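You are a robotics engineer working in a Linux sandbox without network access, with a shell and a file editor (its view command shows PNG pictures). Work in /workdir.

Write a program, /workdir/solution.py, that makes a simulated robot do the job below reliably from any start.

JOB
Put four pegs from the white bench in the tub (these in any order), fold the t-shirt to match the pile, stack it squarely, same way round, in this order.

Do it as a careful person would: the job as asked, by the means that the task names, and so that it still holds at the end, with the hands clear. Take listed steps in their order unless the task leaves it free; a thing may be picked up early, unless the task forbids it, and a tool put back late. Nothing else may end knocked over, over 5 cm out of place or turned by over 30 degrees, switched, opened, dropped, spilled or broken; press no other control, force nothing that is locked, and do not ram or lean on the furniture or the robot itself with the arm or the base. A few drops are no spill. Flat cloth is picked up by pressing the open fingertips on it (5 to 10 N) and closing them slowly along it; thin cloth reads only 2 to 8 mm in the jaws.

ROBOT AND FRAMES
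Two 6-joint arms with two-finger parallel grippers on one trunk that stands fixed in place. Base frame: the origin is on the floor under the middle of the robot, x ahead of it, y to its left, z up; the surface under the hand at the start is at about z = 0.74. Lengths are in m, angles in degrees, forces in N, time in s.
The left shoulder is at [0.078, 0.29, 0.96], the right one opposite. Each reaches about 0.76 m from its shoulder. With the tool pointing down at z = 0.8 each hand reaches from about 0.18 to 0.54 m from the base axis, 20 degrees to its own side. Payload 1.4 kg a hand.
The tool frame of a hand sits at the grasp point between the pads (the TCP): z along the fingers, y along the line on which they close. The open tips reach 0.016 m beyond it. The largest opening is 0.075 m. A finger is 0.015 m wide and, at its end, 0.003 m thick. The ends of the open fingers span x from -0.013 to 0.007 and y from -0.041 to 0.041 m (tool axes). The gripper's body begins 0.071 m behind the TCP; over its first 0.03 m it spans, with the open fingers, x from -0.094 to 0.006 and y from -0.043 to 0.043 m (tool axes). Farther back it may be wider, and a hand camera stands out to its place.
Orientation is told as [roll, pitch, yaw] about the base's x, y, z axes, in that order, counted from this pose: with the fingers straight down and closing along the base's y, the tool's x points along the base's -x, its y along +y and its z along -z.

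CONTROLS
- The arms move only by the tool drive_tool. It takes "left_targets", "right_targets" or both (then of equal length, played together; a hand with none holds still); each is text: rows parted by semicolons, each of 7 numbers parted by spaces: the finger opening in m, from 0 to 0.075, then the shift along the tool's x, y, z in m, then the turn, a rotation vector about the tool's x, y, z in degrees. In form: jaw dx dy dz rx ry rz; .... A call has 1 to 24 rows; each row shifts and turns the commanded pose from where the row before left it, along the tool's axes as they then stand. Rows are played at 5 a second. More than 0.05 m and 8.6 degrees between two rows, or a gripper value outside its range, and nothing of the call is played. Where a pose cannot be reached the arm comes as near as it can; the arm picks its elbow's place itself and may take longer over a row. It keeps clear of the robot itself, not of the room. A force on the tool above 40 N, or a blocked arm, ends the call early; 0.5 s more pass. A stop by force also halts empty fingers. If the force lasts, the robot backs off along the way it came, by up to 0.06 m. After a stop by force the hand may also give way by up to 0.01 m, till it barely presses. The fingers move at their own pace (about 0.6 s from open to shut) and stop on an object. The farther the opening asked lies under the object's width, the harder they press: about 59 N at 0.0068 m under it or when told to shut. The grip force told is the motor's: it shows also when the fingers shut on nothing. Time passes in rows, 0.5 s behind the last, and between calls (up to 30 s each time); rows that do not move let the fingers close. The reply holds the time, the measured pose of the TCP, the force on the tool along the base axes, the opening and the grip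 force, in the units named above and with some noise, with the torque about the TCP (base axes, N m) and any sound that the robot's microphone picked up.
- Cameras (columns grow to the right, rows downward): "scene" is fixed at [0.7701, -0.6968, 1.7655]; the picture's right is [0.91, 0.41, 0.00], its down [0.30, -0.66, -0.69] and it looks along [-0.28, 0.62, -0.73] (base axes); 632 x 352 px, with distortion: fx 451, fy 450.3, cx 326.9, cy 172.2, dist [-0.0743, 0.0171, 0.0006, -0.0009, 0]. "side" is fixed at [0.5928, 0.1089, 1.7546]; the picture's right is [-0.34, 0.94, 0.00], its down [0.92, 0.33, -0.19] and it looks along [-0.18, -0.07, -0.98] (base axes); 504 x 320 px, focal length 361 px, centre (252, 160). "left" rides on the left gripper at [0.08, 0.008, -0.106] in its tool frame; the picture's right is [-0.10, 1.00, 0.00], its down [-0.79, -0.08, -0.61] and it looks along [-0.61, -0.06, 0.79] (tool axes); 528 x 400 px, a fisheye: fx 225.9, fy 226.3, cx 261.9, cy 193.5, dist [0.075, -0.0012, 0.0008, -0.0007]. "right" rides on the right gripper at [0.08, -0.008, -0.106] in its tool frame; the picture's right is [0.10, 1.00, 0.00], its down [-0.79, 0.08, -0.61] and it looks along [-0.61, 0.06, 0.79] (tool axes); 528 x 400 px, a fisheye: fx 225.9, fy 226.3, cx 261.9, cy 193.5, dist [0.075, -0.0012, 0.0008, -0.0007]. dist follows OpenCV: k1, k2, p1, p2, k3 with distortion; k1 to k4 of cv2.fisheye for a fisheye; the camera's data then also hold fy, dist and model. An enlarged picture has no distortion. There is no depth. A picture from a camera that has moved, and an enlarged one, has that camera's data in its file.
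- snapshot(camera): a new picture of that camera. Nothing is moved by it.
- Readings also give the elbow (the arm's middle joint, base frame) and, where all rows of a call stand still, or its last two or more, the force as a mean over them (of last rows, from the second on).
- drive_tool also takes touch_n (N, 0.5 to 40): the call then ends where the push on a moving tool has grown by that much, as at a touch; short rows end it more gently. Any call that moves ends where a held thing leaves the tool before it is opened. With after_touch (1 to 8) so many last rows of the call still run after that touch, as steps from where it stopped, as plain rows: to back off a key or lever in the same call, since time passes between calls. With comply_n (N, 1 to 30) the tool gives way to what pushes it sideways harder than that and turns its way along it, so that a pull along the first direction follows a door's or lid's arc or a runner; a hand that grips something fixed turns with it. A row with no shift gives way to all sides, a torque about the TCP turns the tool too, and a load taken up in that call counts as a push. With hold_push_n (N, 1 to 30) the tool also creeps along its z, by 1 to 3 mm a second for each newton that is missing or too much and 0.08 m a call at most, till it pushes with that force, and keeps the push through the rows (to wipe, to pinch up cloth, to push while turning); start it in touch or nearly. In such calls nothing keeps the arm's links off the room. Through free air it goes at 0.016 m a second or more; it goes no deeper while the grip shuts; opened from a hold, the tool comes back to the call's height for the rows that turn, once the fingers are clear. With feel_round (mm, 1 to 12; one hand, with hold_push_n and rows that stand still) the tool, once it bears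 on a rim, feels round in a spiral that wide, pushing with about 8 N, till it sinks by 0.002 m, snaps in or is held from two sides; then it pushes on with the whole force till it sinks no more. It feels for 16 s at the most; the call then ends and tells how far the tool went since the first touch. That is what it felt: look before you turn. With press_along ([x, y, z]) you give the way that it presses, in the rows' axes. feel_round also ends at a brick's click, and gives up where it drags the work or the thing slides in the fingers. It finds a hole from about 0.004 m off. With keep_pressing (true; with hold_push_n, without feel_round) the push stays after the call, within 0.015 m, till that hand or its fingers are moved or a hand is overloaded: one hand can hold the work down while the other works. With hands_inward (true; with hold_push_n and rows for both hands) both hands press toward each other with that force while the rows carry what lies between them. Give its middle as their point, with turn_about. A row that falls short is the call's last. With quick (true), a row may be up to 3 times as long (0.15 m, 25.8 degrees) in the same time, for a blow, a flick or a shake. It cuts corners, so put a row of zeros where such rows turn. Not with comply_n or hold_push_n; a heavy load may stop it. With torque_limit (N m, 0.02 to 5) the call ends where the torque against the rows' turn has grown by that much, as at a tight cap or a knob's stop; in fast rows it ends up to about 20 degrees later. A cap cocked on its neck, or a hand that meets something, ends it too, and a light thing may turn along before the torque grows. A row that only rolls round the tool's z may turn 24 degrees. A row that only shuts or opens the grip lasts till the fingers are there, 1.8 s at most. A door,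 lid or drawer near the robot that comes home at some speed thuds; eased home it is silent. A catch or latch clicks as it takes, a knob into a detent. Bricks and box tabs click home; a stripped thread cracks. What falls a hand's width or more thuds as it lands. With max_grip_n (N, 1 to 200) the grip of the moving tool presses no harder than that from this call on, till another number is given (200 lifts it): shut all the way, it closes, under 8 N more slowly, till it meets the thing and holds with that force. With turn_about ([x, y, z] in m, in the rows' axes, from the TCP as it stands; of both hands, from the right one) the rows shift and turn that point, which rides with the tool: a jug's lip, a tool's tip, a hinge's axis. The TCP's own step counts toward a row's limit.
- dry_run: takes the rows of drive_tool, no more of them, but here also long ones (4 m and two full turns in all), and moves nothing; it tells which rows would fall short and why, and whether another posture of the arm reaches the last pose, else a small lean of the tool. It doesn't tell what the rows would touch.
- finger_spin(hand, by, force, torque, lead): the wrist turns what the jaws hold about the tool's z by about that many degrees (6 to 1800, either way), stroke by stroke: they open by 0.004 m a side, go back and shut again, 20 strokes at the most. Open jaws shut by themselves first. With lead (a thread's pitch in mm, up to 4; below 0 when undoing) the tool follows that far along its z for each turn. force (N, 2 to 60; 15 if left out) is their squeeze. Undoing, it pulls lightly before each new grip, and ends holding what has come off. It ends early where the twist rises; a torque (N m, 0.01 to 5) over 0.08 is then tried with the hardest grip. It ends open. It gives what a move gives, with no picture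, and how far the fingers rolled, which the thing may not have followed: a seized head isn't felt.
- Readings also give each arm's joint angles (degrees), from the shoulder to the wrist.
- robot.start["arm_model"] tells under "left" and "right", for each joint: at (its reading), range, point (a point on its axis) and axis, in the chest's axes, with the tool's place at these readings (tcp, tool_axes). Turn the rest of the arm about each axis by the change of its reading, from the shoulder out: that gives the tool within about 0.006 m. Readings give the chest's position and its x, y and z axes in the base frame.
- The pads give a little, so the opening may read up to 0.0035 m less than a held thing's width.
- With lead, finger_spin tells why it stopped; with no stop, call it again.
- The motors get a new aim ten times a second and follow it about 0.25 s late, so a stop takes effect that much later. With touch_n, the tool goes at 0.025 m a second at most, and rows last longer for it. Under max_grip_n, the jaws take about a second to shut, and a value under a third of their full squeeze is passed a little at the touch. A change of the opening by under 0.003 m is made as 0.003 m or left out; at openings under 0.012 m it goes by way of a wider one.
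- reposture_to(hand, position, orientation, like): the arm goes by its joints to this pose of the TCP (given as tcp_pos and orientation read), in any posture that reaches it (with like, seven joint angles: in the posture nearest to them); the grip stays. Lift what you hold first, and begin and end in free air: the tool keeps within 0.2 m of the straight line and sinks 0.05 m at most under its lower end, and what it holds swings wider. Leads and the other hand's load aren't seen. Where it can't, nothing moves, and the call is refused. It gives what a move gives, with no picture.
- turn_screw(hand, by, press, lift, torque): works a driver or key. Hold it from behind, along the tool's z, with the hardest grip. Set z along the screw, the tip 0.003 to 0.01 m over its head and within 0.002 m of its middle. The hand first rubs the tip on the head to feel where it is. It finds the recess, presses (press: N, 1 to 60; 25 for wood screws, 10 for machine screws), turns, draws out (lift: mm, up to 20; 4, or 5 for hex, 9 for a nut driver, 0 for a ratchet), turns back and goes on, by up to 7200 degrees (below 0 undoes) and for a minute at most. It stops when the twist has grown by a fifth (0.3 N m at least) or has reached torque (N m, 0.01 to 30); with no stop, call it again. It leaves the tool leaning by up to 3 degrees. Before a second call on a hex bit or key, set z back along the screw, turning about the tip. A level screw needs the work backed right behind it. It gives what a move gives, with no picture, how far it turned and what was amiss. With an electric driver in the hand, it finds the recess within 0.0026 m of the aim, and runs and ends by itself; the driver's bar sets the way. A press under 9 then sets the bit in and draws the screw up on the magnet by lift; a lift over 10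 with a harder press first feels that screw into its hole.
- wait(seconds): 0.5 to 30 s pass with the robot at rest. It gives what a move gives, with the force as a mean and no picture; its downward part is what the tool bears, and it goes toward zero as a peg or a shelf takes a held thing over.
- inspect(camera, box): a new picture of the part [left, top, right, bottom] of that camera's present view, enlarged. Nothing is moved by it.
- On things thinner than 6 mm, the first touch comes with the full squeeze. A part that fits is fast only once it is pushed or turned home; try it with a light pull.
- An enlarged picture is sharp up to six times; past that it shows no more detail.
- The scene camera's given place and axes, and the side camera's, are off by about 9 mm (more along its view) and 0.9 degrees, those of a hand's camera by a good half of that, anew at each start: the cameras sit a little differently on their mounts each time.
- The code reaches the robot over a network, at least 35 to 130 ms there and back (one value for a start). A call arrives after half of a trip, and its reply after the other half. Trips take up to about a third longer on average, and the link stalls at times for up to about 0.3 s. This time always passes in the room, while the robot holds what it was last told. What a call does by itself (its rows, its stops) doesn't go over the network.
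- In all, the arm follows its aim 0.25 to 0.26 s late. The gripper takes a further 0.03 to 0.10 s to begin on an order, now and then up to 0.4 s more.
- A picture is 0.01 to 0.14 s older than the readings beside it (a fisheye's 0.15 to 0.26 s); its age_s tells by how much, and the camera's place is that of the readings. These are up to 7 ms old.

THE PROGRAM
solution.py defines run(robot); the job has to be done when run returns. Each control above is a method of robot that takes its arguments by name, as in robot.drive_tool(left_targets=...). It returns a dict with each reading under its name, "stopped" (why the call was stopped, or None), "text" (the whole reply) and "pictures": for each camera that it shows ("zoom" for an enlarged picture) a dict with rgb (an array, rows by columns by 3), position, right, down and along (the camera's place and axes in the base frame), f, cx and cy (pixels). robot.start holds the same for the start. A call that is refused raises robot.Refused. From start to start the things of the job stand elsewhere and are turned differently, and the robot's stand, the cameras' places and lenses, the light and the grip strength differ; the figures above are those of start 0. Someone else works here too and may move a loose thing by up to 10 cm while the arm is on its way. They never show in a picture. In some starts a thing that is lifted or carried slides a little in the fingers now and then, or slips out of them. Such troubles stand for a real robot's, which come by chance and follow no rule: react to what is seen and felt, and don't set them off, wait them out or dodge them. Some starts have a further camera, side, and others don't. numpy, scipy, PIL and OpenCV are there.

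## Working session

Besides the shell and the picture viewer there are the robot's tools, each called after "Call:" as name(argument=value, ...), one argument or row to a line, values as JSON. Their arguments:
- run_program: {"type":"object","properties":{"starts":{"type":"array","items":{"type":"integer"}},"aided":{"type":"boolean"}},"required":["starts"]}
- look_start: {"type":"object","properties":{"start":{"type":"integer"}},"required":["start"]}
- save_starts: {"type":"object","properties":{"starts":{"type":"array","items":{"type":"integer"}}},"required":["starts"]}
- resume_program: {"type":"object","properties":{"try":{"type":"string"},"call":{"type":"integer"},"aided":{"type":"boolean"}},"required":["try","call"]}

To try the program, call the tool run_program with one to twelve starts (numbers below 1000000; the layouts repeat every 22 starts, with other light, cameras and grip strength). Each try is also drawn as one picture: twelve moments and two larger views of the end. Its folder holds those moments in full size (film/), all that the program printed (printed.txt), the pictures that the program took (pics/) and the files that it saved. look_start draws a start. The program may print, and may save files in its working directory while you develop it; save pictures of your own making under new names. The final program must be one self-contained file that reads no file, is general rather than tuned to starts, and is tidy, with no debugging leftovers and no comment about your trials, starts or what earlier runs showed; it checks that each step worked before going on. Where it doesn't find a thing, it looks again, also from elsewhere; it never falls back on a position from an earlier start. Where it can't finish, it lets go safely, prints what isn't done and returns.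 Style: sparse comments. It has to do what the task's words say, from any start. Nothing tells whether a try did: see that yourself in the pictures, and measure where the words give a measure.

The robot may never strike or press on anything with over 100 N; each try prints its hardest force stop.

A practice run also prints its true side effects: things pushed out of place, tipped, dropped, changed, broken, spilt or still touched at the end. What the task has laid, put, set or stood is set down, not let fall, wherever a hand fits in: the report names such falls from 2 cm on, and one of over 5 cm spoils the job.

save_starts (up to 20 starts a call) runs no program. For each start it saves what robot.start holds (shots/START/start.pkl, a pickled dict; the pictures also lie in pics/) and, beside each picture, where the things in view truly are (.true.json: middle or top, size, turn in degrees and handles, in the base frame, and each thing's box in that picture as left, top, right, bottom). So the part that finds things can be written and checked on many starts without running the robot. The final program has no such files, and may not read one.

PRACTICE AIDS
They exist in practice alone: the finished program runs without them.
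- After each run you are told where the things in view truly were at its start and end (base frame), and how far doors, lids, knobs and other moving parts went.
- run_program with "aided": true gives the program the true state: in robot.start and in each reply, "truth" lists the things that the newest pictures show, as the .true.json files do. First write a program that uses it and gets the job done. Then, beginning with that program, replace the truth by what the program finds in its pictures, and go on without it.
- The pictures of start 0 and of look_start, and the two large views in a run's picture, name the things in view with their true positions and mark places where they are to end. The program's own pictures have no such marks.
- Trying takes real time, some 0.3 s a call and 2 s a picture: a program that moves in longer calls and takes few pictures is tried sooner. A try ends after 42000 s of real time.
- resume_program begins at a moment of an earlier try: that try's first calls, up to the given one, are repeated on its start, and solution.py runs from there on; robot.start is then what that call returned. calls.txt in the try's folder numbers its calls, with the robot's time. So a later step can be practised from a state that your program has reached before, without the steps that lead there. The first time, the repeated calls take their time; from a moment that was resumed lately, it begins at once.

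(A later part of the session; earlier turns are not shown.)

View /workdir/v/scene0.png

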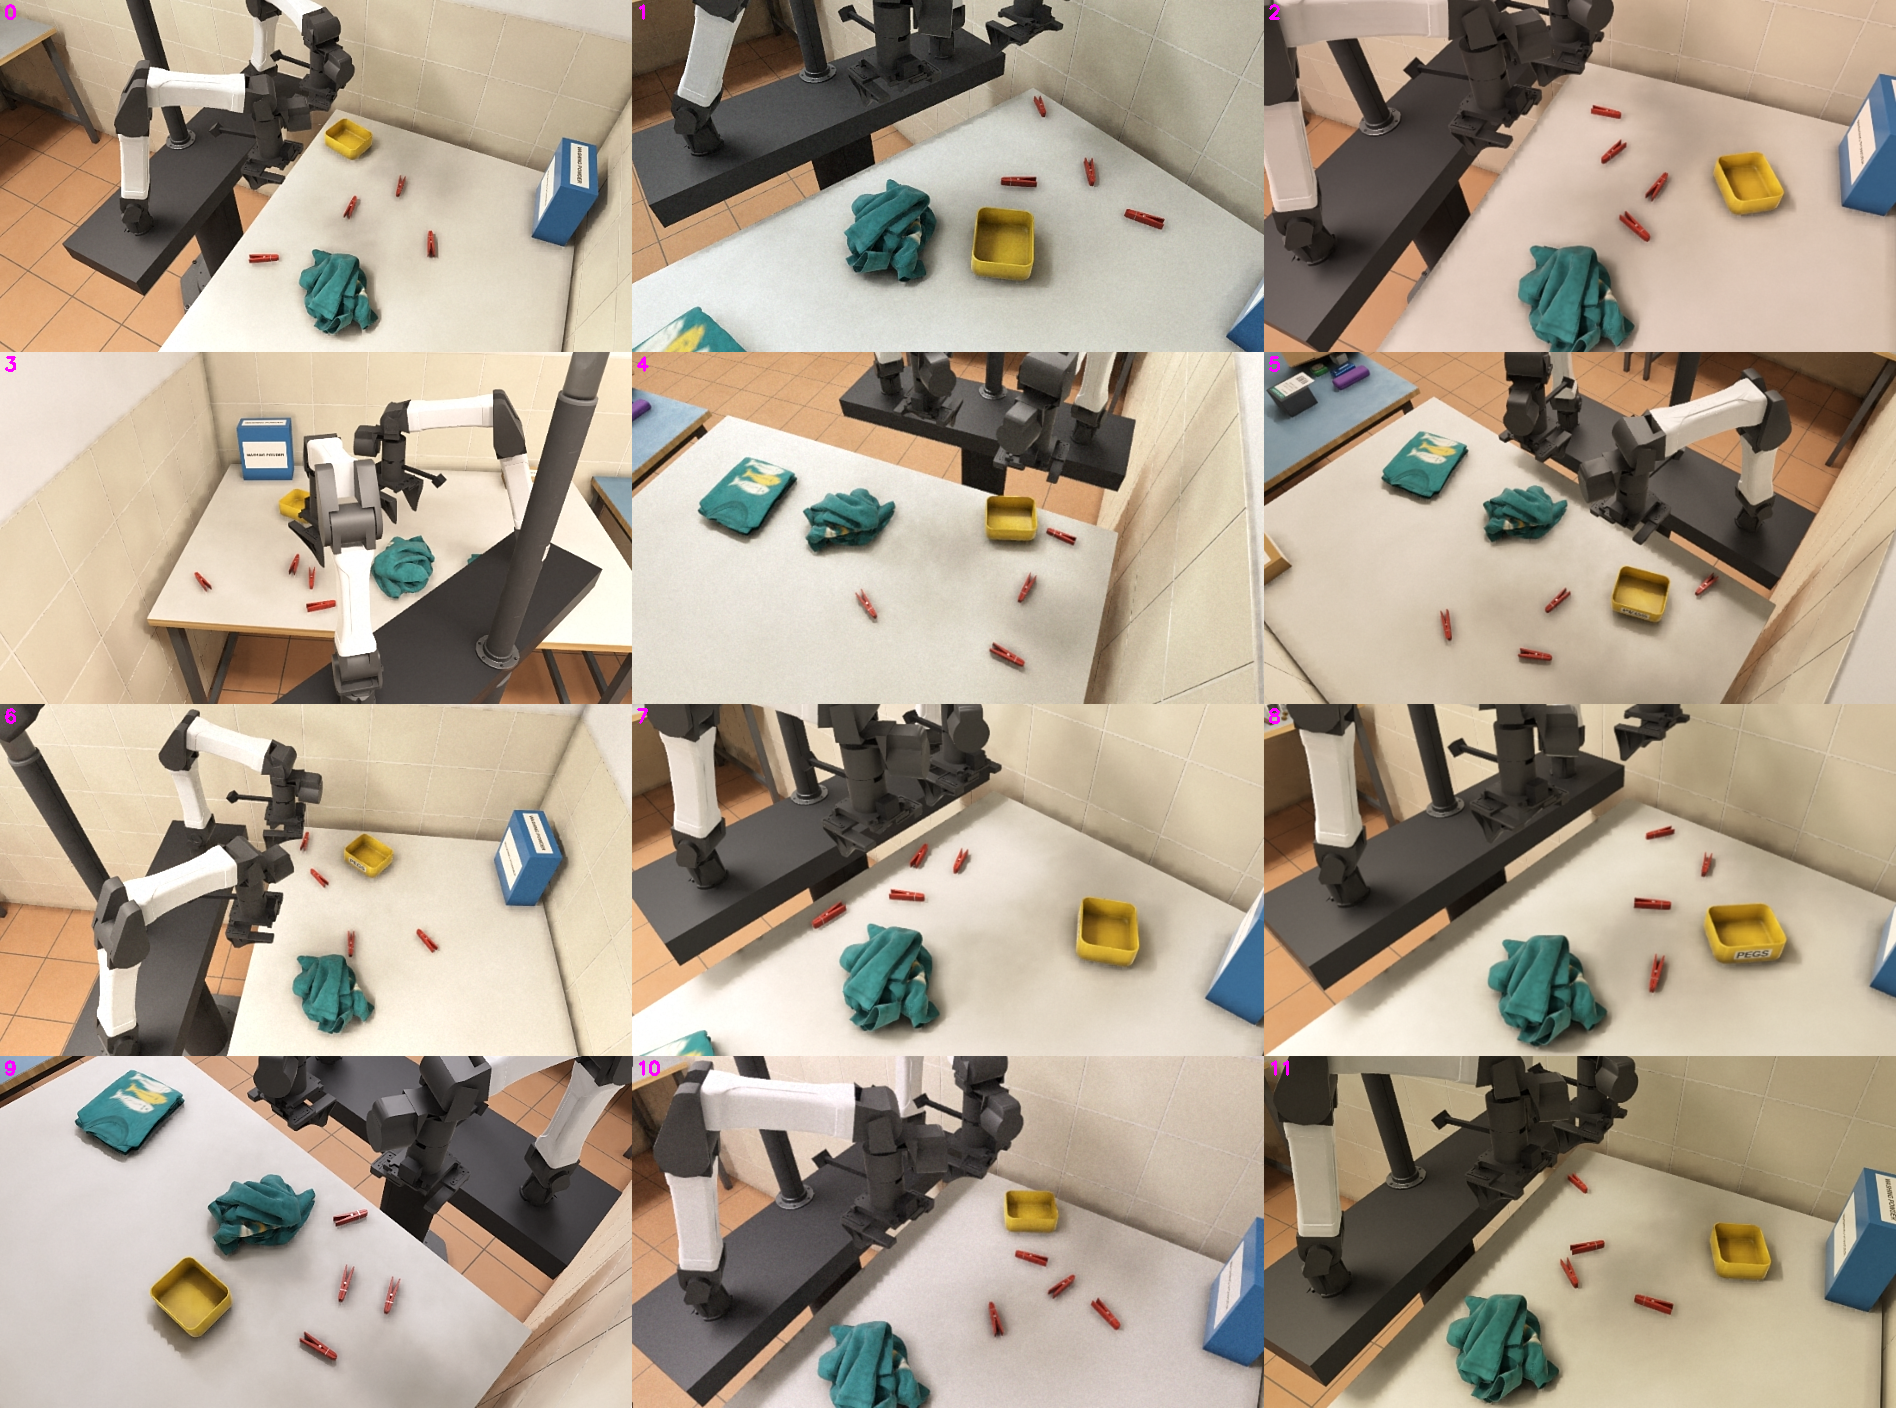

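View /workdir/v/side0.png

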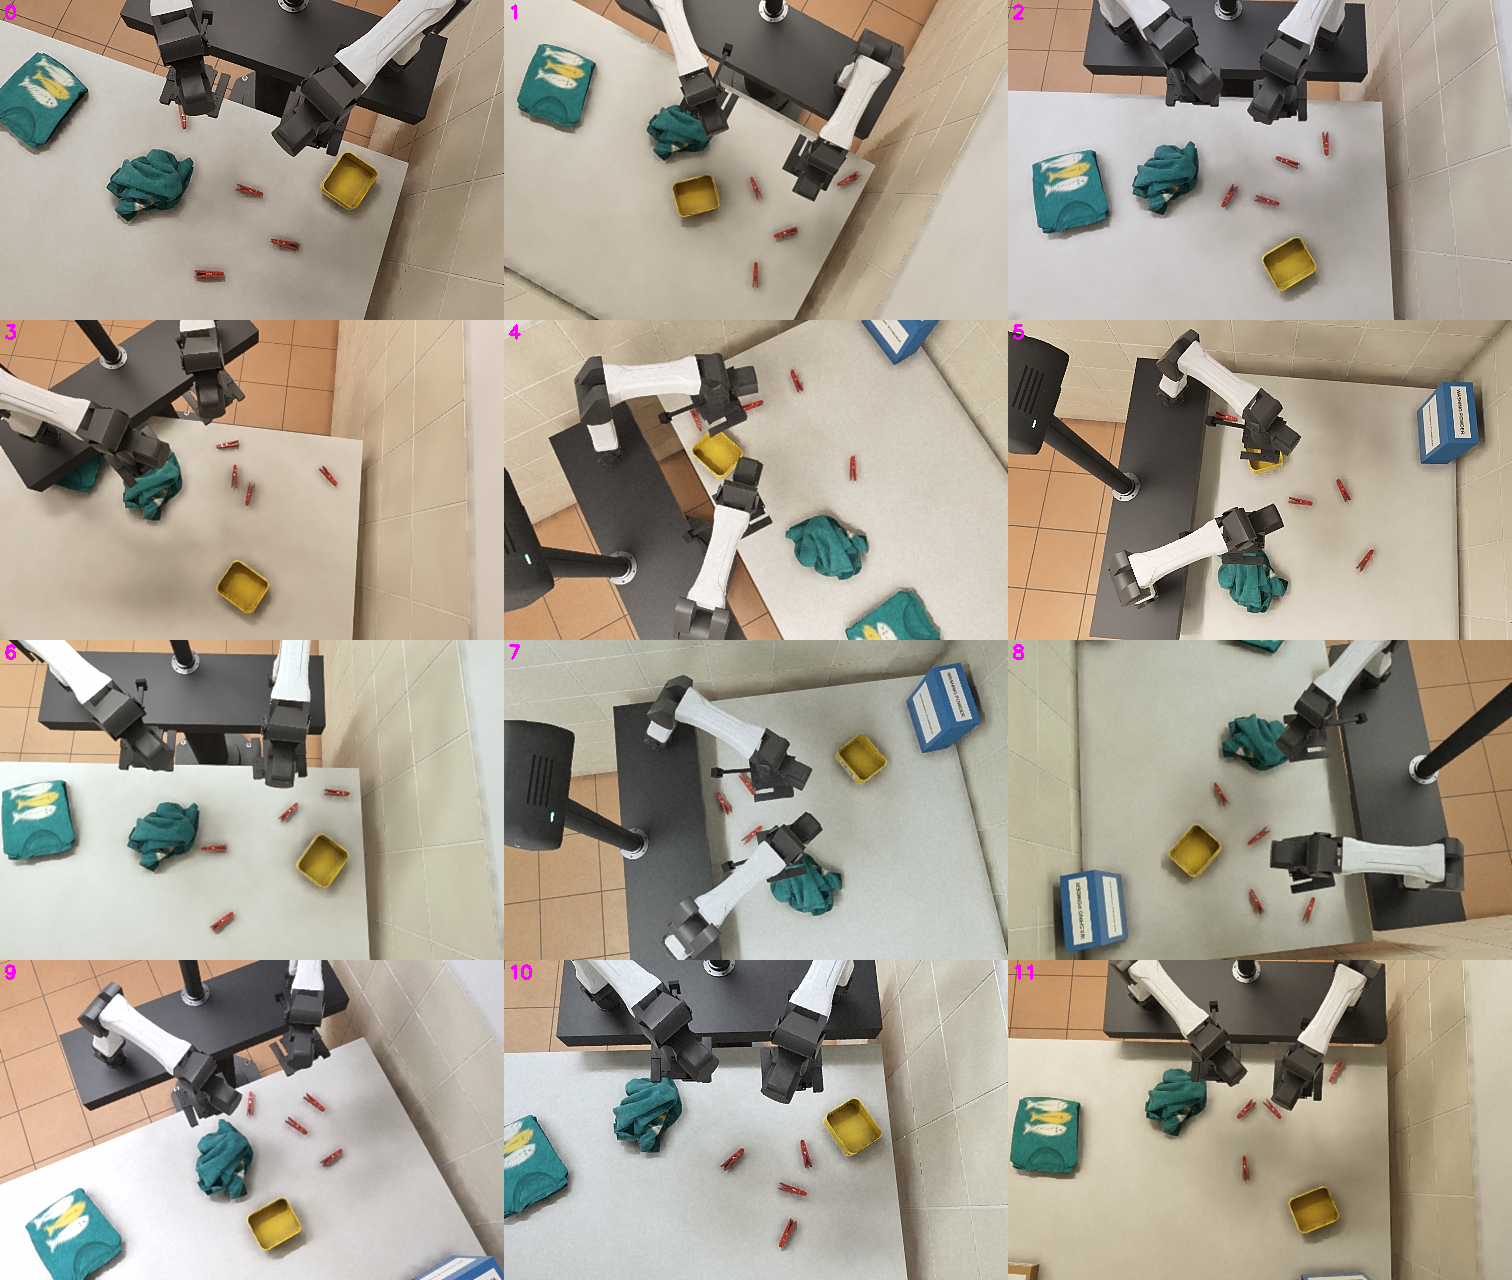

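View /workdir/v/scene12.png

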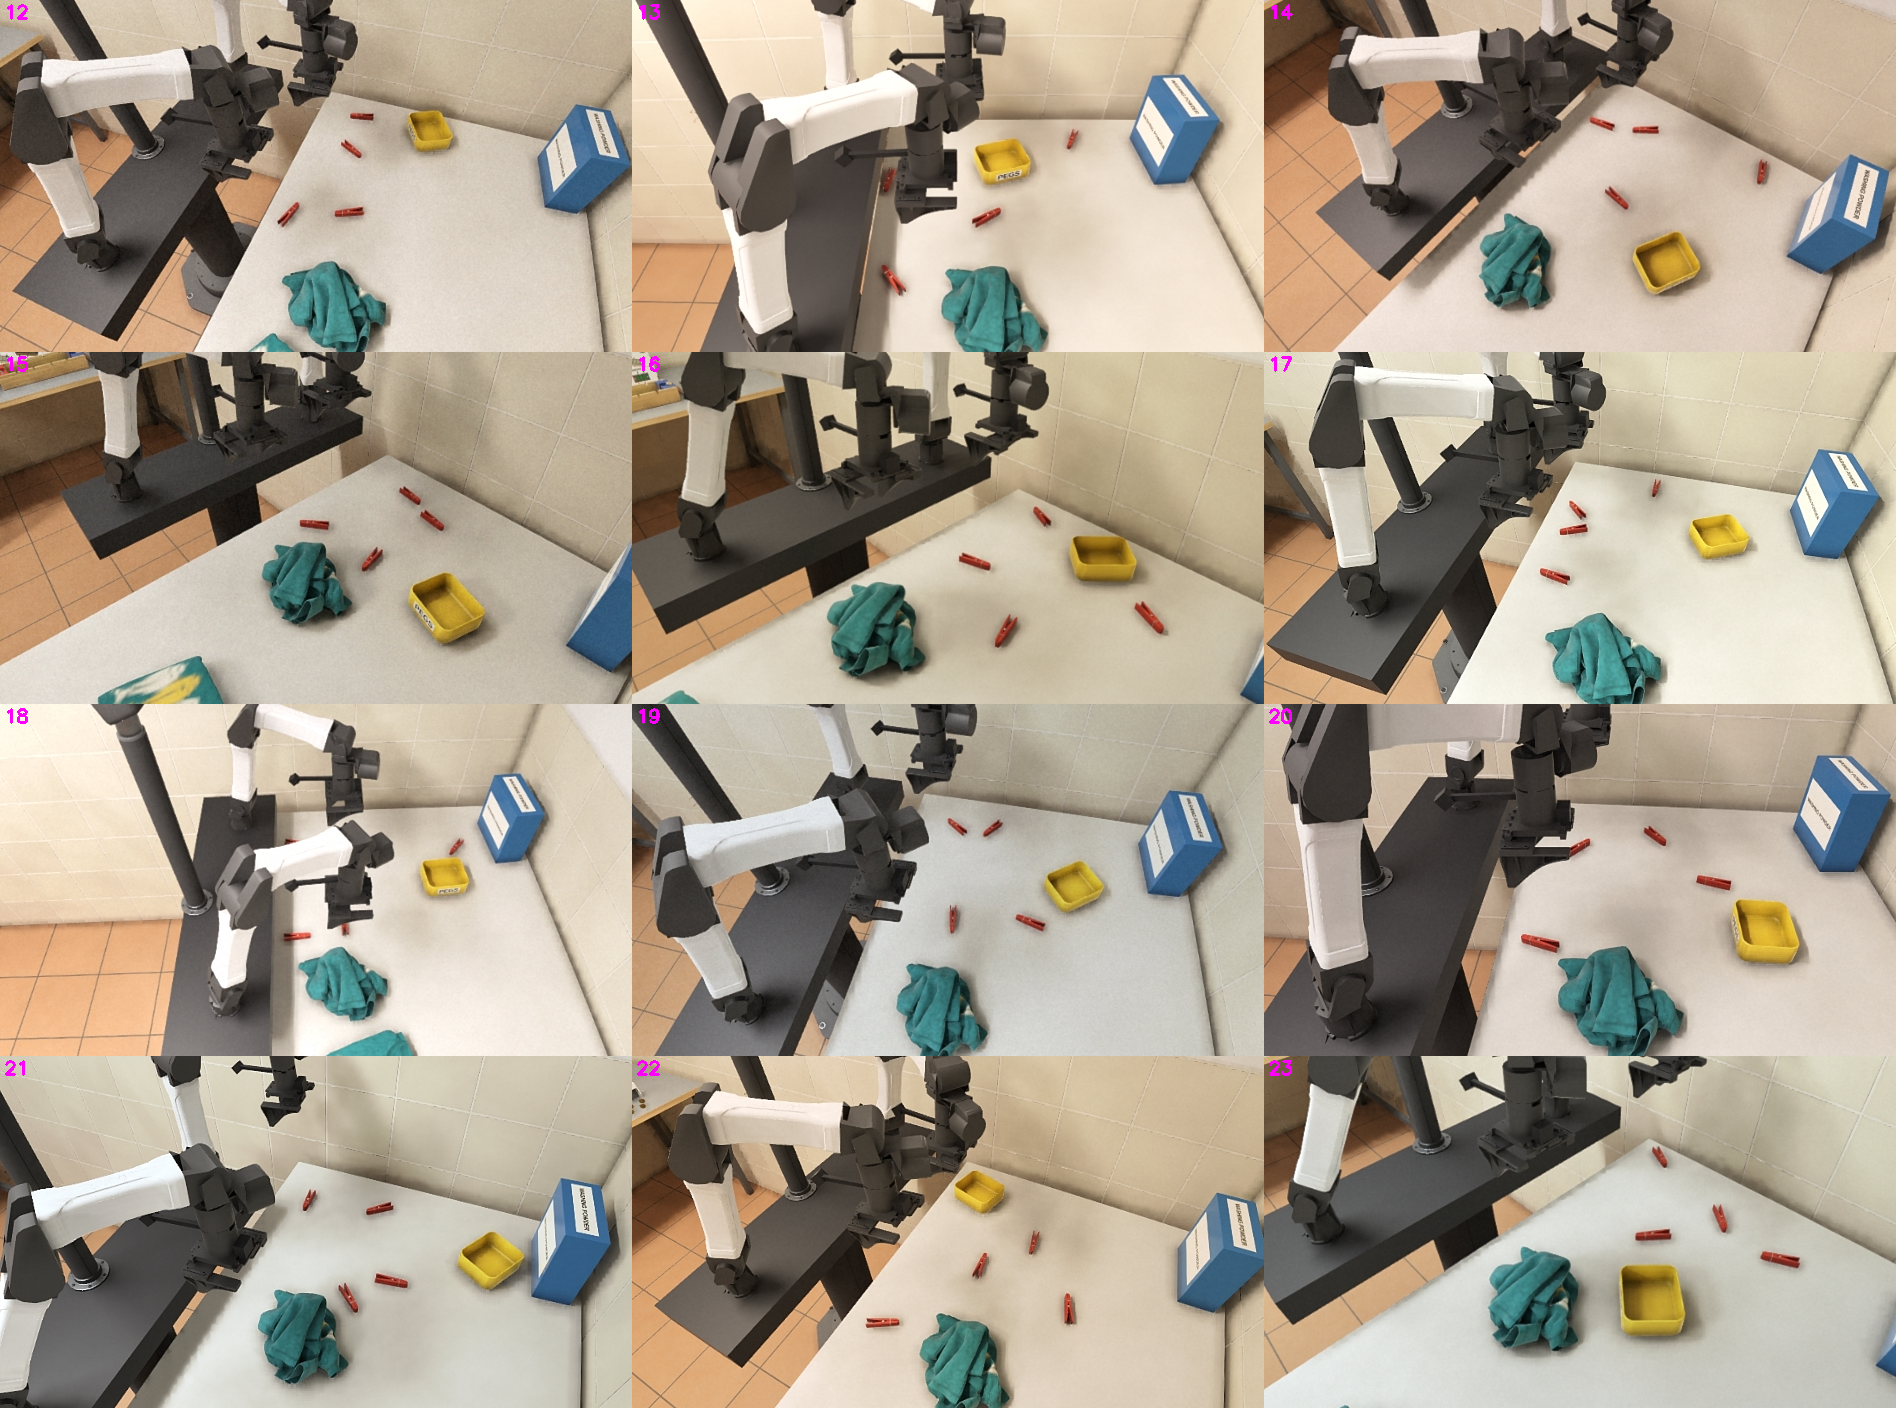

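View /workdir/v/side12.png

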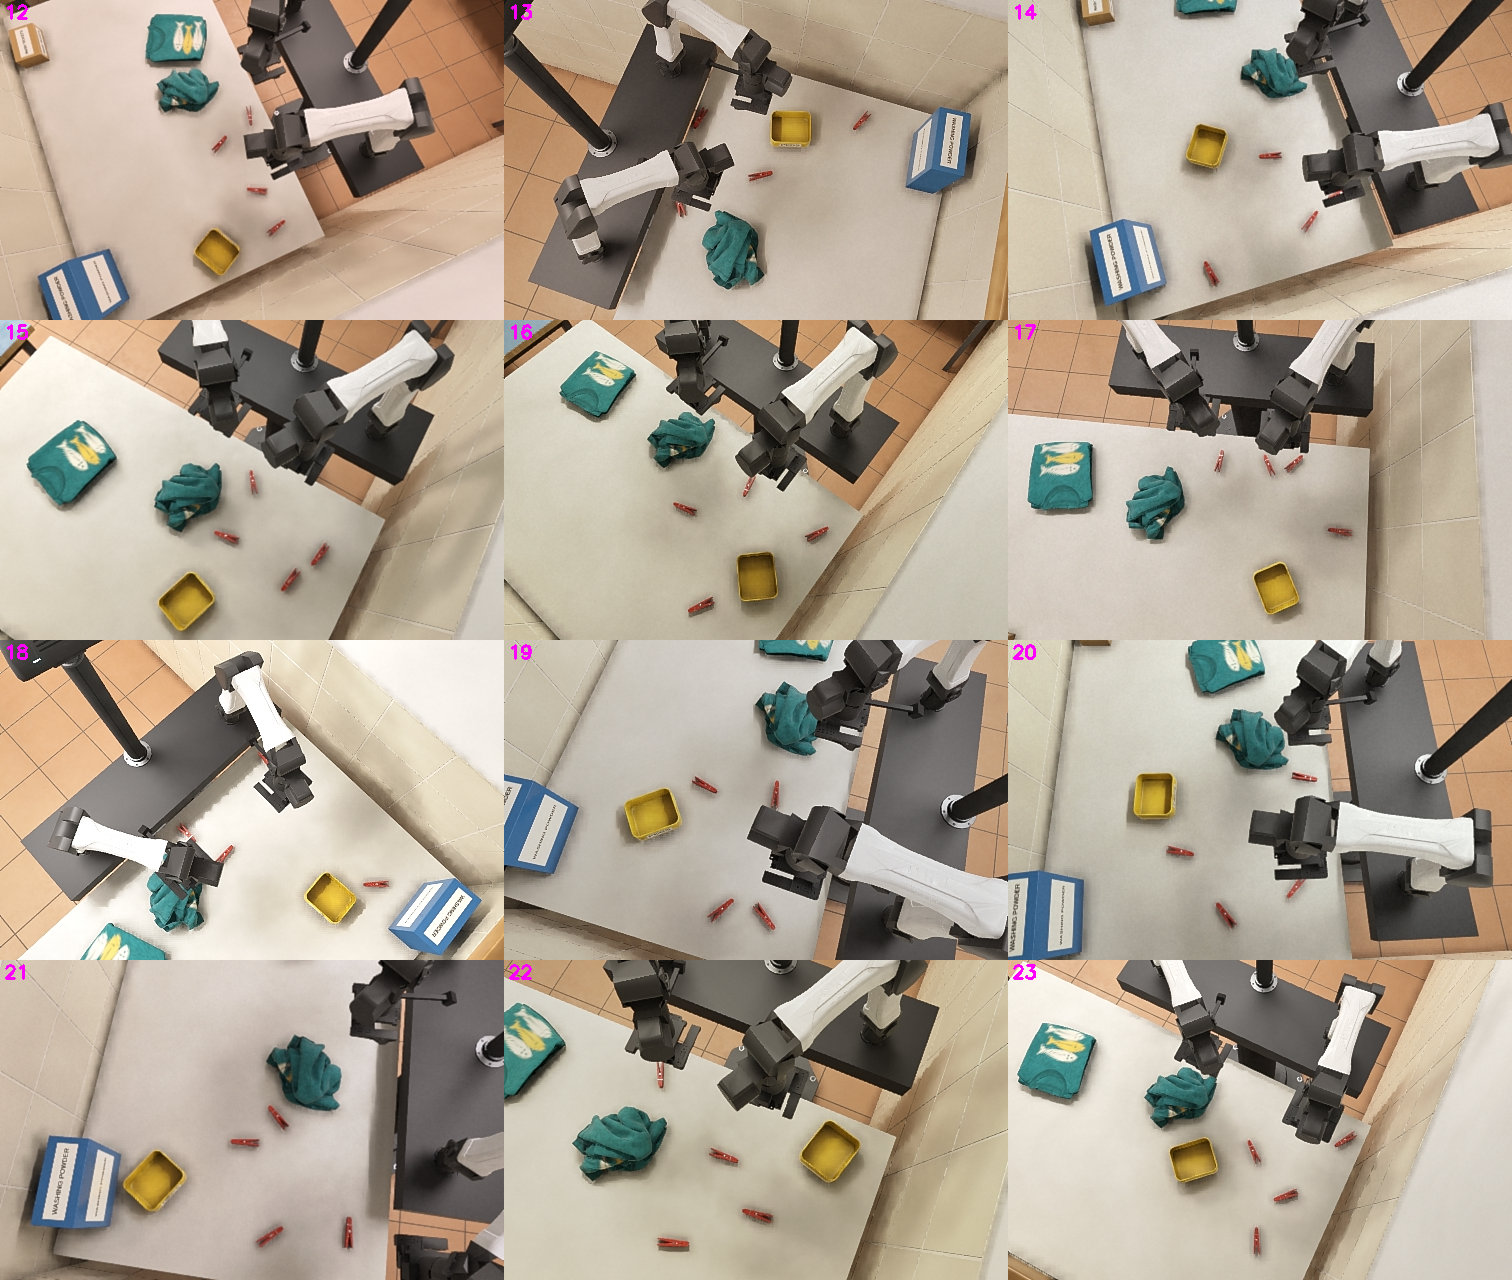

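```bash
cd /workdir; python3 -c "
import importlib.metadata as m
print(sorted((d.metadata['Name'],d.version) for d in m.distributions()))"; python3 - <<'E'
import json,glob,pickle
for s in range(24):
    T={}
    for f in glob.glob(f'shots/{s}/pics/*.true.json'):
        for t in json.load(open(f))['things']:
            t.pop('box',None)
            T[json.dumps(t)]=t
    d=pickle.load(open(f'shots/{s}/start.pkl','rb'))
    print('==',s,d['chest position'],d['left_tcp_pos'],d['right_tcp_pos'],{k:(v['position'].round(2).tolist(),v['rgb'].shape[:2],v['f']) for k,v in d['pictures'].items() if k in('scene','side')})
    for t in sorted(T.values(),key=lambda t:t['name']):
        if t['name']=='peg tub': continue
        print('   ',t['name'],t.get('centre'),t.get('size'),t.get('yaw'),t.get('lies_open',''),t.get('top_z',''))
E
```

```text
[('PyOpenGL', '3.1.10'), ('absl-py', '2.2.2'), ('etils', '1.12.0'), ('fsspec', '2024.12.0'), ('glfw', '2.10.0'), ('importlib_resources', '6.4.4'), ('mujoco', '3.10.0'), ('numpy', '2.3.5'), ('opencv-python-headless', '4.12.0.88'), ('pillow', '12.3.0'), ('scipy', '1.16.1'), ('typing_extensions', '4.15.0'), ('zipp', '3.21.0')]
== 0 [-0.0, 0.0001, 0.96] [0.3001, 0.1452, 1.0055] [0.3134, -0.1122, 0.979] {'scene': ([0.77, -0.7, 1.77], (352, 632), 451.0), 'side': ([0.59, 0.11, 1.75], (320, 504), 361.0)}
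    peg [0.587, 0.206, 0.748] [0.078, 0.018, 0.016] 98.0  
    peg [0.347, -0.192, 0.748] [0.078, 0.018, 0.016] -151.0  
    peg [0.732, 0.043, 0.748] [0.078, 0.018, 0.016] -71.0  
    peg [0.485, 0.067, 0.748] [0.078, 0.018, 0.016] -86.0  
    teal t-shirt [0.564, -0.202, 0.77] None None 0.18 0.828
    tub [0.368, 0.313, 0.765] [0.13, 0.11, 0.05] 165.0  
== 1 [0.0, -0.0, 0.9601] [0.2855, 0.3084, 0.9794] [0.272, 0.0087, 0.9789] {'scene': ([0.89, -0.33, 1.44], (352, 632), 443.6), 'side': ([0.46, 0.22, 2.12], (320, 504), 430.8)}
    peg [0.453, 0.213, 0.748] [0.078, 0.018, 0.016] 50.0  
    peg [0.69, 0.344, 0.748] [0.078, 0.018, 0.016] 27.0  
    peg [0.286, 0.458, 0.748] [0.078, 0.018, 0.016] 148.0  
    peg [0.531, 0.364, 0.748] [0.078, 0.018, 0.016] 136.0  
    teal t-shirt [0.4, -0.083, 0.77] None None 0.18 0.828
    tub [0.562, 0.062, 0.765] [0.13, 0.11, 0.05] -46.0  
== 2 [-0.0001, -0.0001, 0.9599] [0.2942, 0.1565, 0.9805] [0.2689, -0.0521, 0.9805] {'scene': ([0.65, -0.49, 1.51], (352, 632), 451.0), 'side': ([0.64, 0.12, 1.74], (320, 504), 321.7)}
    peg [0.536, 0.021, 0.748] [0.078, 0.018, 0.016] 152.0  
    peg [0.421, 0.201, 0.748] [0.078, 0.018, 0.016] 70.0  
    peg [0.357, 0.325, 0.748] [0.078, 0.018, 0.016] -177.0  
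    peg [0.547, 0.141, 0.748] [0.078, 0.018, 0.016] -103.0  
    teal t-shirt [0.482, -0.175, 0.77] None None 0.18 0.828
== 3 [0.0001, 0.0, 0.96] [0.3047, 0.1356, 0.9802] [0.3192, -0.0967, 0.9795] {'scene': ([-0.27, 0.63, 1.62], (352, 632), 451.0), 'side': ([0.71, -0.02, 1.77], (320, 504), 314.5)}
    folded teal t-shirt [0.095, -0.298, 0.771] [0.215, 0.244, 0.021] -140.0  
    folded teal t-shirt [0.084, -0.305, 0.75] [0.215, 0.244, 0.021] -143.0  
    peg [0.561, 0.082, 0.748] [0.078, 0.018, 0.016] 129.0  
    peg [0.483, 0.081, 0.748] [0.078, 0.018, 0.016] -40.0  
    peg [0.381, 0.128, 0.748] [0.078, 0.018, 0.016] 63.0  
    peg [0.675, 0.327, 0.748] [0.078, 0.018, 0.016] 180.0  
    teal t-shirt [0.343, -0.147, 0.77] None None 0.18 0.828
== 4 [0.0001, 0.0, 0.9601] [0.3309, 0.2156, 0.9793] [0.2696, -0.0447, 0.9788] {'scene': ([0.92, 0.29, 1.54], (352, 632), 368.6), 'side': ([0.26, -0.19, 2.07], (320, 504), 439.6)}
    peg [0.682, -0.046, 0.748] [0.078, 0.018, 0.016] -120.0  
    peg [0.67, 0.292, 0.748] [0.078, 0.018, 0.016] -97.0  
    peg [0.503, 0.284, 0.748] [0.078, 0.018, 0.016] 172.0  
    peg [0.327, 0.325, 0.748] [0.078, 0.018, 0.016] 85.0  
    teal t-shirt [0.495, -0.218, 0.77] None None 0.18 0.828
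    tub [0.334, 0.187, 0.765] [0.13, 0.11, 0.05] -70.0  
== 5 [-0.0, 0.0, 0.9599] [0.3112, 0.1206, 1.0035] [0.2958, -0.1534, 1.0265] {'scene': ([0.77, 0.36, 1.68], (352, 632), 408.7), 'side': ([0.39, -0.27, 2.16], (320, 504), 439.6)}
    peg [0.22, 0.295, 0.748] [0.078, 0.018, 0.016] 170.0  
    peg [0.492, 0.023, 0.748] [0.078, 0.018, 0.016] 175.0  
    peg [0.627, 0.074, 0.748] [0.078, 0.018, 0.016] -61.0  
    peg [0.709, -0.144, 0.748] [0.078, 0.018, 0.016] -122.0  
    teal t-shirt [0.353, -0.231, 0.77] None None 0.17 0.828
    tub [0.354, 0.179, 0.765] [0.13, 0.11, 0.05] 111.0  
== 6 [0.0, -0.0, 0.96] [0.2845, 0.2725, 0.9802] [0.2724, -0.0271, 0.9789] {'scene': ([0.54, -0.57, 1.83], (352, 632), 451.0), 'side': ([0.59, 0.22, 1.74], (320, 504), 317.3)}
    peg [0.34, 0.488, 0.748] [0.078, 0.018, 0.016] -94.0  
    peg [0.735, 0.136, 0.748] [0.078, 0.018, 0.016] -51.0  
    peg [0.404, 0.333, 0.748] [0.078, 0.018, 0.016] -45.0  
    peg [0.524, 0.102, 0.748] [0.078, 0.018, 0.016] 93.0  
    teal t-shirt [0.483, -0.054, 0.77] None None 0.18 0.828
    tub [0.555, 0.429, 0.765] [0.13, 0.11, 0.05] -36.0  
== 7 [-0.0001, 0.0, 0.9602] [0.3176, 0.1001, 0.98] [0.3159, -0.1059, 0.9791] {'scene': ([0.85, -0.44, 1.45], (352, 632), 451.0), 'side': ([0.28, -0.2, 2.11], (320, 504), 439.6)}
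    peg [0.218, 0.11, 0.748] [0.078, 0.018, 0.016] -68.0  
    peg [0.217, -0.155, 0.748] [0.078, 0.018, 0.016] 90.0  
    peg [0.301, 0.161, 0.748] [0.078, 0.018, 0.016] 115.0  
    peg [0.296, -0.003, 0.748] [0.078, 0.018, 0.016] -146.0  
    teal t-shirt [0.432, -0.172, 0.77] None None 0.18 0.828
    tub [0.673, 0.189, 0.765] [0.13, 0.11, 0.05] -60.0  
== 8 [0.0001, 0.0002, 0.96] [0.3117, 0.2424, 1.0206] [0.2632, -0.0752, 0.9796] {'scene': ([0.79, -0.5, 1.41], (352, 632), 451.0), 'side': ([0.47, 0.31, 2.09], (320, 504), 439.6)}
    peg [0.559, -0.025, 0.748] [0.078, 0.018, 0.016] 112.0  
    peg [0.484, 0.316, 0.748] [0.078, 0.018, 0.016] 109.0  
    peg [0.33, 0.358, 0.748] [0.078, 0.018, 0.016] 61.0  
    peg [0.457, 0.124, 0.748] [0.078, 0.018, 0.016] -149.0  
    teal t-shirt [0.424, -0.178, 0.77] None None 0.18 0.828
    tub [0.648, 0.148, 0.765] [0.13, 0.11, 0.05] 43.0  
== 9 [-0.0001, 0.0001, 0.9602] [0.2892, 0.1672, 0.9796] [0.3163, -0.1078, 0.9792] {'scene': ([0.76, 0.36, 1.6], (352, 632), 451.0), 'side': ([0.73, -0.14, 2.05], (320, 504), 439.6)}
    peg [0.319, 0.027, 0.748] [0.078, 0.018, 0.016] -26.0  
    peg [0.398, 0.214, 0.748] [0.078, 0.018, 0.016] -154.0  
    peg [0.445, 0.13, 0.748] [0.078, 0.018, 0.016] -151.0  
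    peg [0.576, 0.186, 0.748] [0.078, 0.018, 0.016] -78.0  
    teal t-shirt [0.46, -0.12, 0.77] None None 0.17 0.828
    tub [0.686, -0.059, 0.765] [0.13, 0.11, 0.05] -85.0  
== 10 [0.0, 0.0, 0.9598] [0.2959, 0.1574, 0.98] [0.2664, -0.0607, 0.9797] {'scene': ([0.69, -0.46, 1.54], (352, 632), 431.3), 'side': ([0.63, 0.09, 1.77], (320, 504), 380.0)}
    peg [0.477, 0.222, 0.748] [0.078, 0.018, 0.016] 11.0  
    peg [0.573, 0.183, 0.748] [0.078, 0.018, 0.016] -109.0  
    peg [0.485, 0.025, 0.748] [0.078, 0.018, 0.016] -48.0  
    peg [0.683, 0.162, 0.748] [0.078, 0.018, 0.016] 150.0  
    teal t-shirt [0.347, -0.211, 0.77] None None 0.17 0.828
    tub [0.41, 0.351, 0.765] [0.13, 0.11, 0.05] -150.0  
== 11 [0.0, -0.0, 0.9599] [0.2995, 0.1469, 0.9807] [0.2652, -0.0652, 0.9792] {'scene': ([0.69, -0.57, 1.47], (352, 632), 451.0), 'side': ([0.62, 0.06, 2.14], (320, 504), 439.6)}
    peg [0.244, 0.296, 0.748] [0.078, 0.018, 0.016] 150.0  
    peg [0.375, 0.005, 0.748] [0.078, 0.018, 0.016] 139.0  
    peg [0.563, 0.009, 0.748] [0.078, 0.018, 0.016] 5.0  
    peg [0.373, 0.093, 0.748] [0.078, 0.018, 0.016] -137.0  
    teal t-shirt [0.349, -0.216, 0.77] None None 0.18 0.828
== 12 [0.0001, 0.0001, 0.9599] [0.3314, 0.2142, 0.979] [0.2675, -0.0581, 0.979] {'scene': ([0.62, -0.41, 1.53], (352, 632), 337.4), 'side': ([0.5, 0.32, 1.73], (320, 504), 264.3)}
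    peg [0.451, 0.417, 0.748] [0.078, 0.018, 0.016] 14.0  
    peg [0.368, -0.01, 0.748] [0.078, 0.018, 0.016] -106.0  
    peg [0.518, 0.046, 0.748] [0.078, 0.018, 0.016] 26.0  
    peg [0.46, 0.266, 0.748] [0.078, 0.018, 0.016] 150.0  
    teal t-shirt [0.558, -0.203, 0.77] None None 0.18 0.828
== 13 [-0.0, 0.0001, 0.9601] [0.3215, 0.2285, 0.9793] [0.2665, -0.0612, 0.9794] {'scene': ([0.36, -0.56, 1.56], (352, 632), 420.9), 'side': ([0.53, -0.28, 2.11], (320, 504), 439.6)}
    peg [0.217, -0.088, 0.748] [0.078, 0.018, 0.016] -52.0  
    peg [0.431, 0.082, 0.748] [0.078, 0.018, 0.016] -149.0  
    peg [0.177, 0.208, 0.748] [0.078, 0.018, 0.016] 81.0  
    peg [0.694, 0.366, 0.748] [0.078, 0.018, 0.016] 64.0  
    teal t-shirt [0.424, -0.174, 0.77] None None 0.18 0.828
    tub [0.477, 0.257, 0.765] [0.13, 0.11, 0.05] 16.0  
== 14 [-0.0002, -0.0001, 0.96] [0.3022, 0.2508, 0.9791] [0.2628, -0.0759, 1.0212] {'scene': ([0.7, -0.37, 1.65], (352, 632), 384.5), 'side': ([0.56, 0.36, 1.79], (320, 504), 320.6)}
    peg [0.448, 0.075, 0.748] [0.078, 0.018, 0.016] 168.0  
    peg [0.385, 0.321, 0.748] [0.078, 0.018, 0.016] 37.0  
    peg [0.732, 0.386, 0.748] [0.078, 0.018, 0.016] 105.0  
    peg [0.264, 0.263, 0.748] [0.078, 0.018, 0.016] 12.0  
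    teal t-shirt [0.352, -0.22, 0.77] None None 0.18 0.828
== 15 [-0.0, -0.0, 0.9601] [0.2958, 0.1549, 1.014] [0.2655, -0.0675, 0.9798] {'scene': ([0.96, -0.45, 1.45], (352, 632), 396.0), 'side': ([0.63, 0.2, 1.77], (320, 504), 331.8)}
    peg [0.565, 0.294, 0.748] [0.078, 0.018, 0.016] 170.0  
    peg [0.361, 0.047, 0.748] [0.078, 0.018, 0.016] 40.0  
    peg [0.551, 0.066, 0.748] [0.078, 0.018, 0.016] 102.0  
    peg [0.455, 0.336, 0.748] [0.078, 0.018, 0.016] 171.0  
    teal t-shirt [0.501, -0.102, 0.77] None None 0.18 0.828
== 16 [-0.0, 0.0, 0.9599] [0.3099, 0.2435, 0.9802] [0.2698, -0.0435, 0.9797] {'scene': ([0.92, -0.43, 1.4], (352, 632), 451.0), 'side': ([0.63, 0.41, 1.73], (320, 504), 319.5)}
    peg [0.349, 0.434, 0.748] [0.078, 0.018, 0.016] -25.0  
    peg [0.734, 0.293, 0.748] [0.078, 0.018, 0.016] 153.0  
    peg [0.551, 0.055, 0.748] [0.078, 0.018, 0.016] 107.0  
    peg [0.362, 0.166, 0.748] [0.078, 0.018, 0.016] -164.0  
    teal t-shirt [0.378, -0.127, 0.77] None None 0.18 0.828
    tub [0.57, 0.369, 0.765] [0.13, 0.11, 0.05] -135.0  
== 17 [-0.0001, 0.0001, 0.96] [0.2971, 0.1501, 0.9803] [0.2626, -0.0779, 0.9796] {'scene': ([0.58, -0.57, 1.43], (352, 632), 361.0), 'side': ([0.62, 0.12, 1.74], (320, 504), 299.7)}
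    peg [0.552, 0.373, 0.748] [0.078, 0.018, 0.016] 87.0  
    peg [0.335, 0.205, 0.748] [0.078, 0.018, 0.016] -42.0  
    peg [0.353, -0.053, 0.748] [0.078, 0.018, 0.016] -7.0  
    peg [0.352, 0.118, 0.748] [0.078, 0.018, 0.016] 28.0  
    teal t-shirt [0.526, -0.245, 0.77] None None 0.18 0.828
== 18 [-0.0001, 0.0002, 0.9599] [0.3309, 0.2124, 0.9802] [0.3097, -0.1239, 0.9795] {'scene': ([0.28, -0.74, 1.9], (352, 632), 451.0), 'side': ([0.54, -0.1, 2.16], (320, 504), 439.6)}
    folded teal t-shirt [0.396, -0.473, 0.771] [0.215, 0.244, 0.021] -74.0  
    folded teal t-shirt [0.398, -0.474, 0.75] [0.215, 0.244, 0.021] -77.0  
    peg [0.225, -0.057, 0.748] [0.078, 0.018, 0.016] -178.0  
    peg [0.766, 0.264, 0.748] [0.078, 0.018, 0.016] 48.0  
    peg [0.361, -0.018, 0.748] [0.078, 0.018, 0.016] -85.0  
    peg [0.226, 0.306, 0.748] [0.078, 0.018, 0.016] 168.0  
    teal t-shirt [0.349, -0.214, 0.77] None None 0.18 0.828
    tub [0.689, 0.124, 0.765] [0.13, 0.11, 0.05] 4.0  
== 19 [-0.0, 0.0, 0.9602] [0.2896, 0.2651, 1.0242] [0.2649, -0.0682, 0.9803] {'scene': ([0.52, -0.39, 1.58], (352, 632), 361.0), 'side': ([0.38, 0.37, 1.71], (320, 504), 357.3)}
    peg [0.611, 0.079, 0.748] [0.078, 0.018, 0.016] -13.0  
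    peg [0.409, 0.047, 0.748] [0.078, 0.018, 0.016] 100.0  
    peg [0.348, 0.377, 0.748] [0.078, 0.018, 0.016] -35.0  
    peg [0.461, 0.39, 0.748] [0.078, 0.018, 0.016] 56.0  
    teal t-shirt [0.431, -0.195, 0.77] None None 0.18 0.828
== 20 [-0.0001, 0.0002, 0.9601] [0.3161, 0.2377, 1.0206] [0.2643, -0.0704, 0.9804] {'scene': ([0.42, -0.63, 1.42], (352, 632), 451.0), 'side': ([0.44, 0.36, 1.78], (320, 504), 362.8)}
    peg [0.286, -0.035, 0.748] [0.078, 0.018, 0.016] -14.0  
    peg [0.536, 0.352, 0.748] [0.078, 0.018, 0.016] 126.0  
    peg [0.661, 0.174, 0.748] [0.078, 0.018, 0.016] -14.0  
    peg [0.337, 0.288, 0.748] [0.078, 0.018, 0.016] -132.0  
    teal t-shirt [0.441, -0.168, 0.77] None None 0.18 0.828
== 21 [-0.0001, -0.0001, 0.9599] [0.1577, 0.5386, 0.9798] [0.2709, 0.0331, 0.9782] {'scene': ([0.64, -0.36, 1.61], (352, 632), 451.0), 'side': ([0.51, 0.51, 1.79], (320, 504), 393.4)}
    peg [0.557, 0.308, 0.748] [0.078, 0.018, 0.016] -175.0  
    peg [0.256, 0.503, 0.748] [0.078, 0.018, 0.016] 94.0  
    peg [0.478, 0.226, 0.748] [0.078, 0.018, 0.016] 136.0  
    peg [0.456, 0.541, 0.748] [0.078, 0.018, 0.016] 41.0  
    teal t-shirt [0.416, 0.088, 0.77] None None 0.18 0.828
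== 22 [-0.0001, 0.0002, 0.9599] [0.3091, 0.1282, 0.9799] [0.3134, -0.1127, 0.9791] {'scene': ([0.68, -0.46, 1.52], (352, 632), 357.6), 'side': ([0.61, 0.22, 1.74], (320, 504), 386.2)}
    peg [0.587, 0.206, 0.748] [0.078, 0.018, 0.016] 98.0  
    peg [0.347, -0.192, 0.748] [0.078, 0.018, 0.016] -151.0  
    peg [0.732, 0.043, 0.748] [0.078, 0.018, 0.016] -71.0  
    peg [0.485, 0.067, 0.748] [0.078, 0.018, 0.016] -86.0  
    teal t-shirt [0.564, -0.202, 0.77] None None 0.18 0.828
    tub [0.368, 0.313, 0.765] [0.13, 0.11, 0.05] 165.0  
== 23 [-0.0, -0.0, 0.96] [0.3158, 0.3308, 1.0129] [0.274, 0.0058, 0.9784] {'scene': ([0.83, -0.37, 1.45], (352, 632), 445.7), 'side': ([0.67, 0.33, 2.07], (320, 504), 423.5)}
    peg [0.453, 0.213, 0.748] [0.078, 0.018, 0.016] 50.0  
    peg [0.69, 0.344, 0.748] [0.078, 0.018, 0.016] 27.0  
    peg [0.286, 0.458, 0.748] [0.078, 0.018, 0.016] 148.0  
    peg [0.531, 0.364, 0.748] [0.078, 0.018, 0.016] 136.0  
    teal t-shirt [0.4, -0.083, 0.77] None None 0.18 0.828
    tub [0.562, 0.062, 0.765] [0.13, 0.11, 0.05] -46.0  
```

```bash
cd /workdir; python3 - <<'E'
import json,glob,pickle,numpy as np
for s in range(24):
    T={}
    for f in glob.glob(f'shots/{s}/pics/*.true.json'):
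        for t in json.load(open(f))['things']:
            t.pop('box',None)
            T[json.dumps(t)]=t
    for t in T.values():
        if t['name']=='teal t-shirt':
            c=np.array(t['centre']);n=np.array(t['neck'])-c
            a=np.arctan2(n[1],n[0]);R=np.array([[np.cos(a),np.sin(a)],[-np.sin(a),np.cos(a)]])
            print(s,round(np.degrees(a)),np.round(np.hypot(*n[:2]),3),((np.array(t['own_corners'])-c)[:,:2]@R.T).round(3).tolist())
        elif s in(3,18) and t['name'] not in('peg','tub'): print(t)
E
cat > solution.py <<'E'
import time, numpy as np
def run(robot):
    print([a for a in dir(robot) if not a.startswith('_')])
    print(robot.start.get('truth'))
    t=time.time()
    r=robot.inspect(camera='side',box=[96,139,204,232]); print(time.time()-t, r['text'], {k:(v if k!='rgb' else v.shape) for k,v in r['pictures']['zoom'].items()}); t=time.time()
    print(r.keys())
    r=robot.inspect(camera='side',box=[0,45,110,155]); print(time.time()-t, r.get('truth')); t=time.time()
    r=robot.inspect(camera='scene',box=[290,240,390,340]); print(time.time()-t); t=time.time()
    r=robot.wait(seconds=2); print(time.time()-t, r['text']); t=time.time()
    r=robot.drive_tool(right_targets=';'.join(['0.075 -0.02 -0.01 0 0 0 0']*10)); print(time.time()-t, r['text'], r['pictures'].keys(), r.get('truth')); t=time.time()
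    r=robot.snapshot(camera='right'); print(time.time()-t, r['text']); t=time.time()
    r=robot.inspect(camera='right',box=[132,20,396,220]); print(time.time()-t, {k:(v if k!='rgb' else v.shape) for k,v in r['pictures']['zoom'].items()}); t=time.time()
    r=robot.dry_run(right_targets='0.075 -0.4 0 0 0 0 0'); print(time.time()-t, r['text']); t=time.time()
E
```

```text
0 -4 0.101 [[-0.081, 0.001], [-0.005, -0.03], [0.008, -0.086], [-0.075, 0.074]]
1 3 0.102 [[-0.081, 0.001], [-0.005, -0.031], [0.009, -0.087], [-0.076, 0.073]]
2 3 0.102 [[-0.081, -0.0], [-0.005, -0.031], [0.009, -0.087], [-0.077, 0.072]]
{'name': 'peg tub', 'top': [0.774, -0.106, 0.744], 'size': [0.124, 0.104], 'yaw': 17.0}
3 -21 0.103 [[-0.079, 0.0], [-0.003, -0.031], [0.01, -0.086], [-0.075, 0.073]]
{'name': 'folded teal t-shirt', 'centre': [0.095, -0.298, 0.771], 'size': [0.215, 0.244, 0.021], 'yaw': -140.0, 'tilt': 0, 'foot_top_z': [0.761, 0.781]}
{'name': 'folded teal t-shirt', 'centre': [0.084, -0.305, 0.75], 'size': [0.215, 0.244, 0.021], 'yaw': -143.0, 'tilt': 0, 'foot_top_z': [0.738, 0.762]}
4 -9 0.102 [[-0.08, 0.0], [-0.003, -0.031], [0.01, -0.086], [-0.075, 0.073]]
5 2 0.101 [[-0.081, 0.0], [-0.004, -0.031], [0.009, -0.086], [-0.076, 0.072]]
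6 -9 0.102 [[-0.08, 0.0], [-0.003, -0.031], [0.01, -0.086], [-0.075, 0.073]]
7 10 0.102 [[-0.08, 0.001], [-0.005, -0.031], [0.009, -0.086], [-0.075, 0.073]]
8 21 0.102 [[-0.081, 0.001], [-0.004, -0.031], [0.009, -0.086], [-0.076, 0.074]]
9 16 0.102 [[-0.08, 0.001], [-0.004, -0.03], [0.009, -0.086], [-0.075, 0.073]]
10 20 0.101 [[-0.081, 0.001], [-0.004, -0.031], [0.009, -0.086], [-0.075, 0.074]]
11 8 0.102 [[-0.081, 0.001], [-0.004, -0.031], [0.009, -0.086], [-0.076, 0.073]]
12 26 0.102 [[-0.08, 0.001], [-0.004, -0.03], [0.009, -0.086], [-0.075, 0.074]]
13 -14 0.102 [[-0.08, 0.001], [-0.004, -0.031], [0.009, -0.086], [-0.075, 0.073]]
14 -3 0.101 [[-0.081, 0.002], [-0.005, -0.03], [0.008, -0.086], [-0.076, 0.074]]
15 25 0.102 [[-0.081, 0.0], [-0.004, -0.031], [0.009, -0.086], [-0.076, 0.072]]
16 18 0.101 [[-0.081, 0.002], [-0.005, -0.03], [0.008, -0.086], [-0.076, 0.074]]
17 24 0.102 [[-0.081, 0.001], [-0.004, -0.031], [0.009, -0.087], [-0.075, 0.072]]
{'name': 'peg tub', 'top': [0.689, 0.124, 0.744], 'size': [0.124, 0.104], 'yaw': 4.0}
18 8 0.102 [[-0.081, 0.001], [-0.005, -0.031], [0.008, -0.086], [-0.075, 0.073]]
{'name': 'folded teal t-shirt', 'centre': [0.396, -0.473, 0.771], 'size': [0.215, 0.244, 0.021], 'yaw': -74.0, 'tilt': 0, 'foot_top_z': [0.761, 0.781]}
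{'name': 'folded teal t-shirt', 'centre': [0.398, -0.474, 0.75], 'size': [0.215, 0.244, 0.021], 'yaw': -77.0, 'tilt': 0, 'foot_top_z': [0.738, 0.762]}
19 -8 0.102 [[-0.08, 0.001], [-0.004, -0.031], [0.01, -0.086], [-0.075, 0.072]]
20 -2 0.101 [[-0.081, 0.002], [-0.005, -0.03], [0.008, -0.086], [-0.075, 0.074]]
21 -6 0.103 [[-0.08, 0.0], [-0.004, -0.031], [0.009, -0.086], [-0.074, 0.073]]
22 -4 0.101 [[-0.081, 0.001], [-0.005, -0.03], [0.008, -0.086], [-0.075, 0.074]]
23 3 0.102 [[-0.081, 0.001], [-0.005, -0.031], [0.009, -0.087], [-0.076, 0.073]]
```

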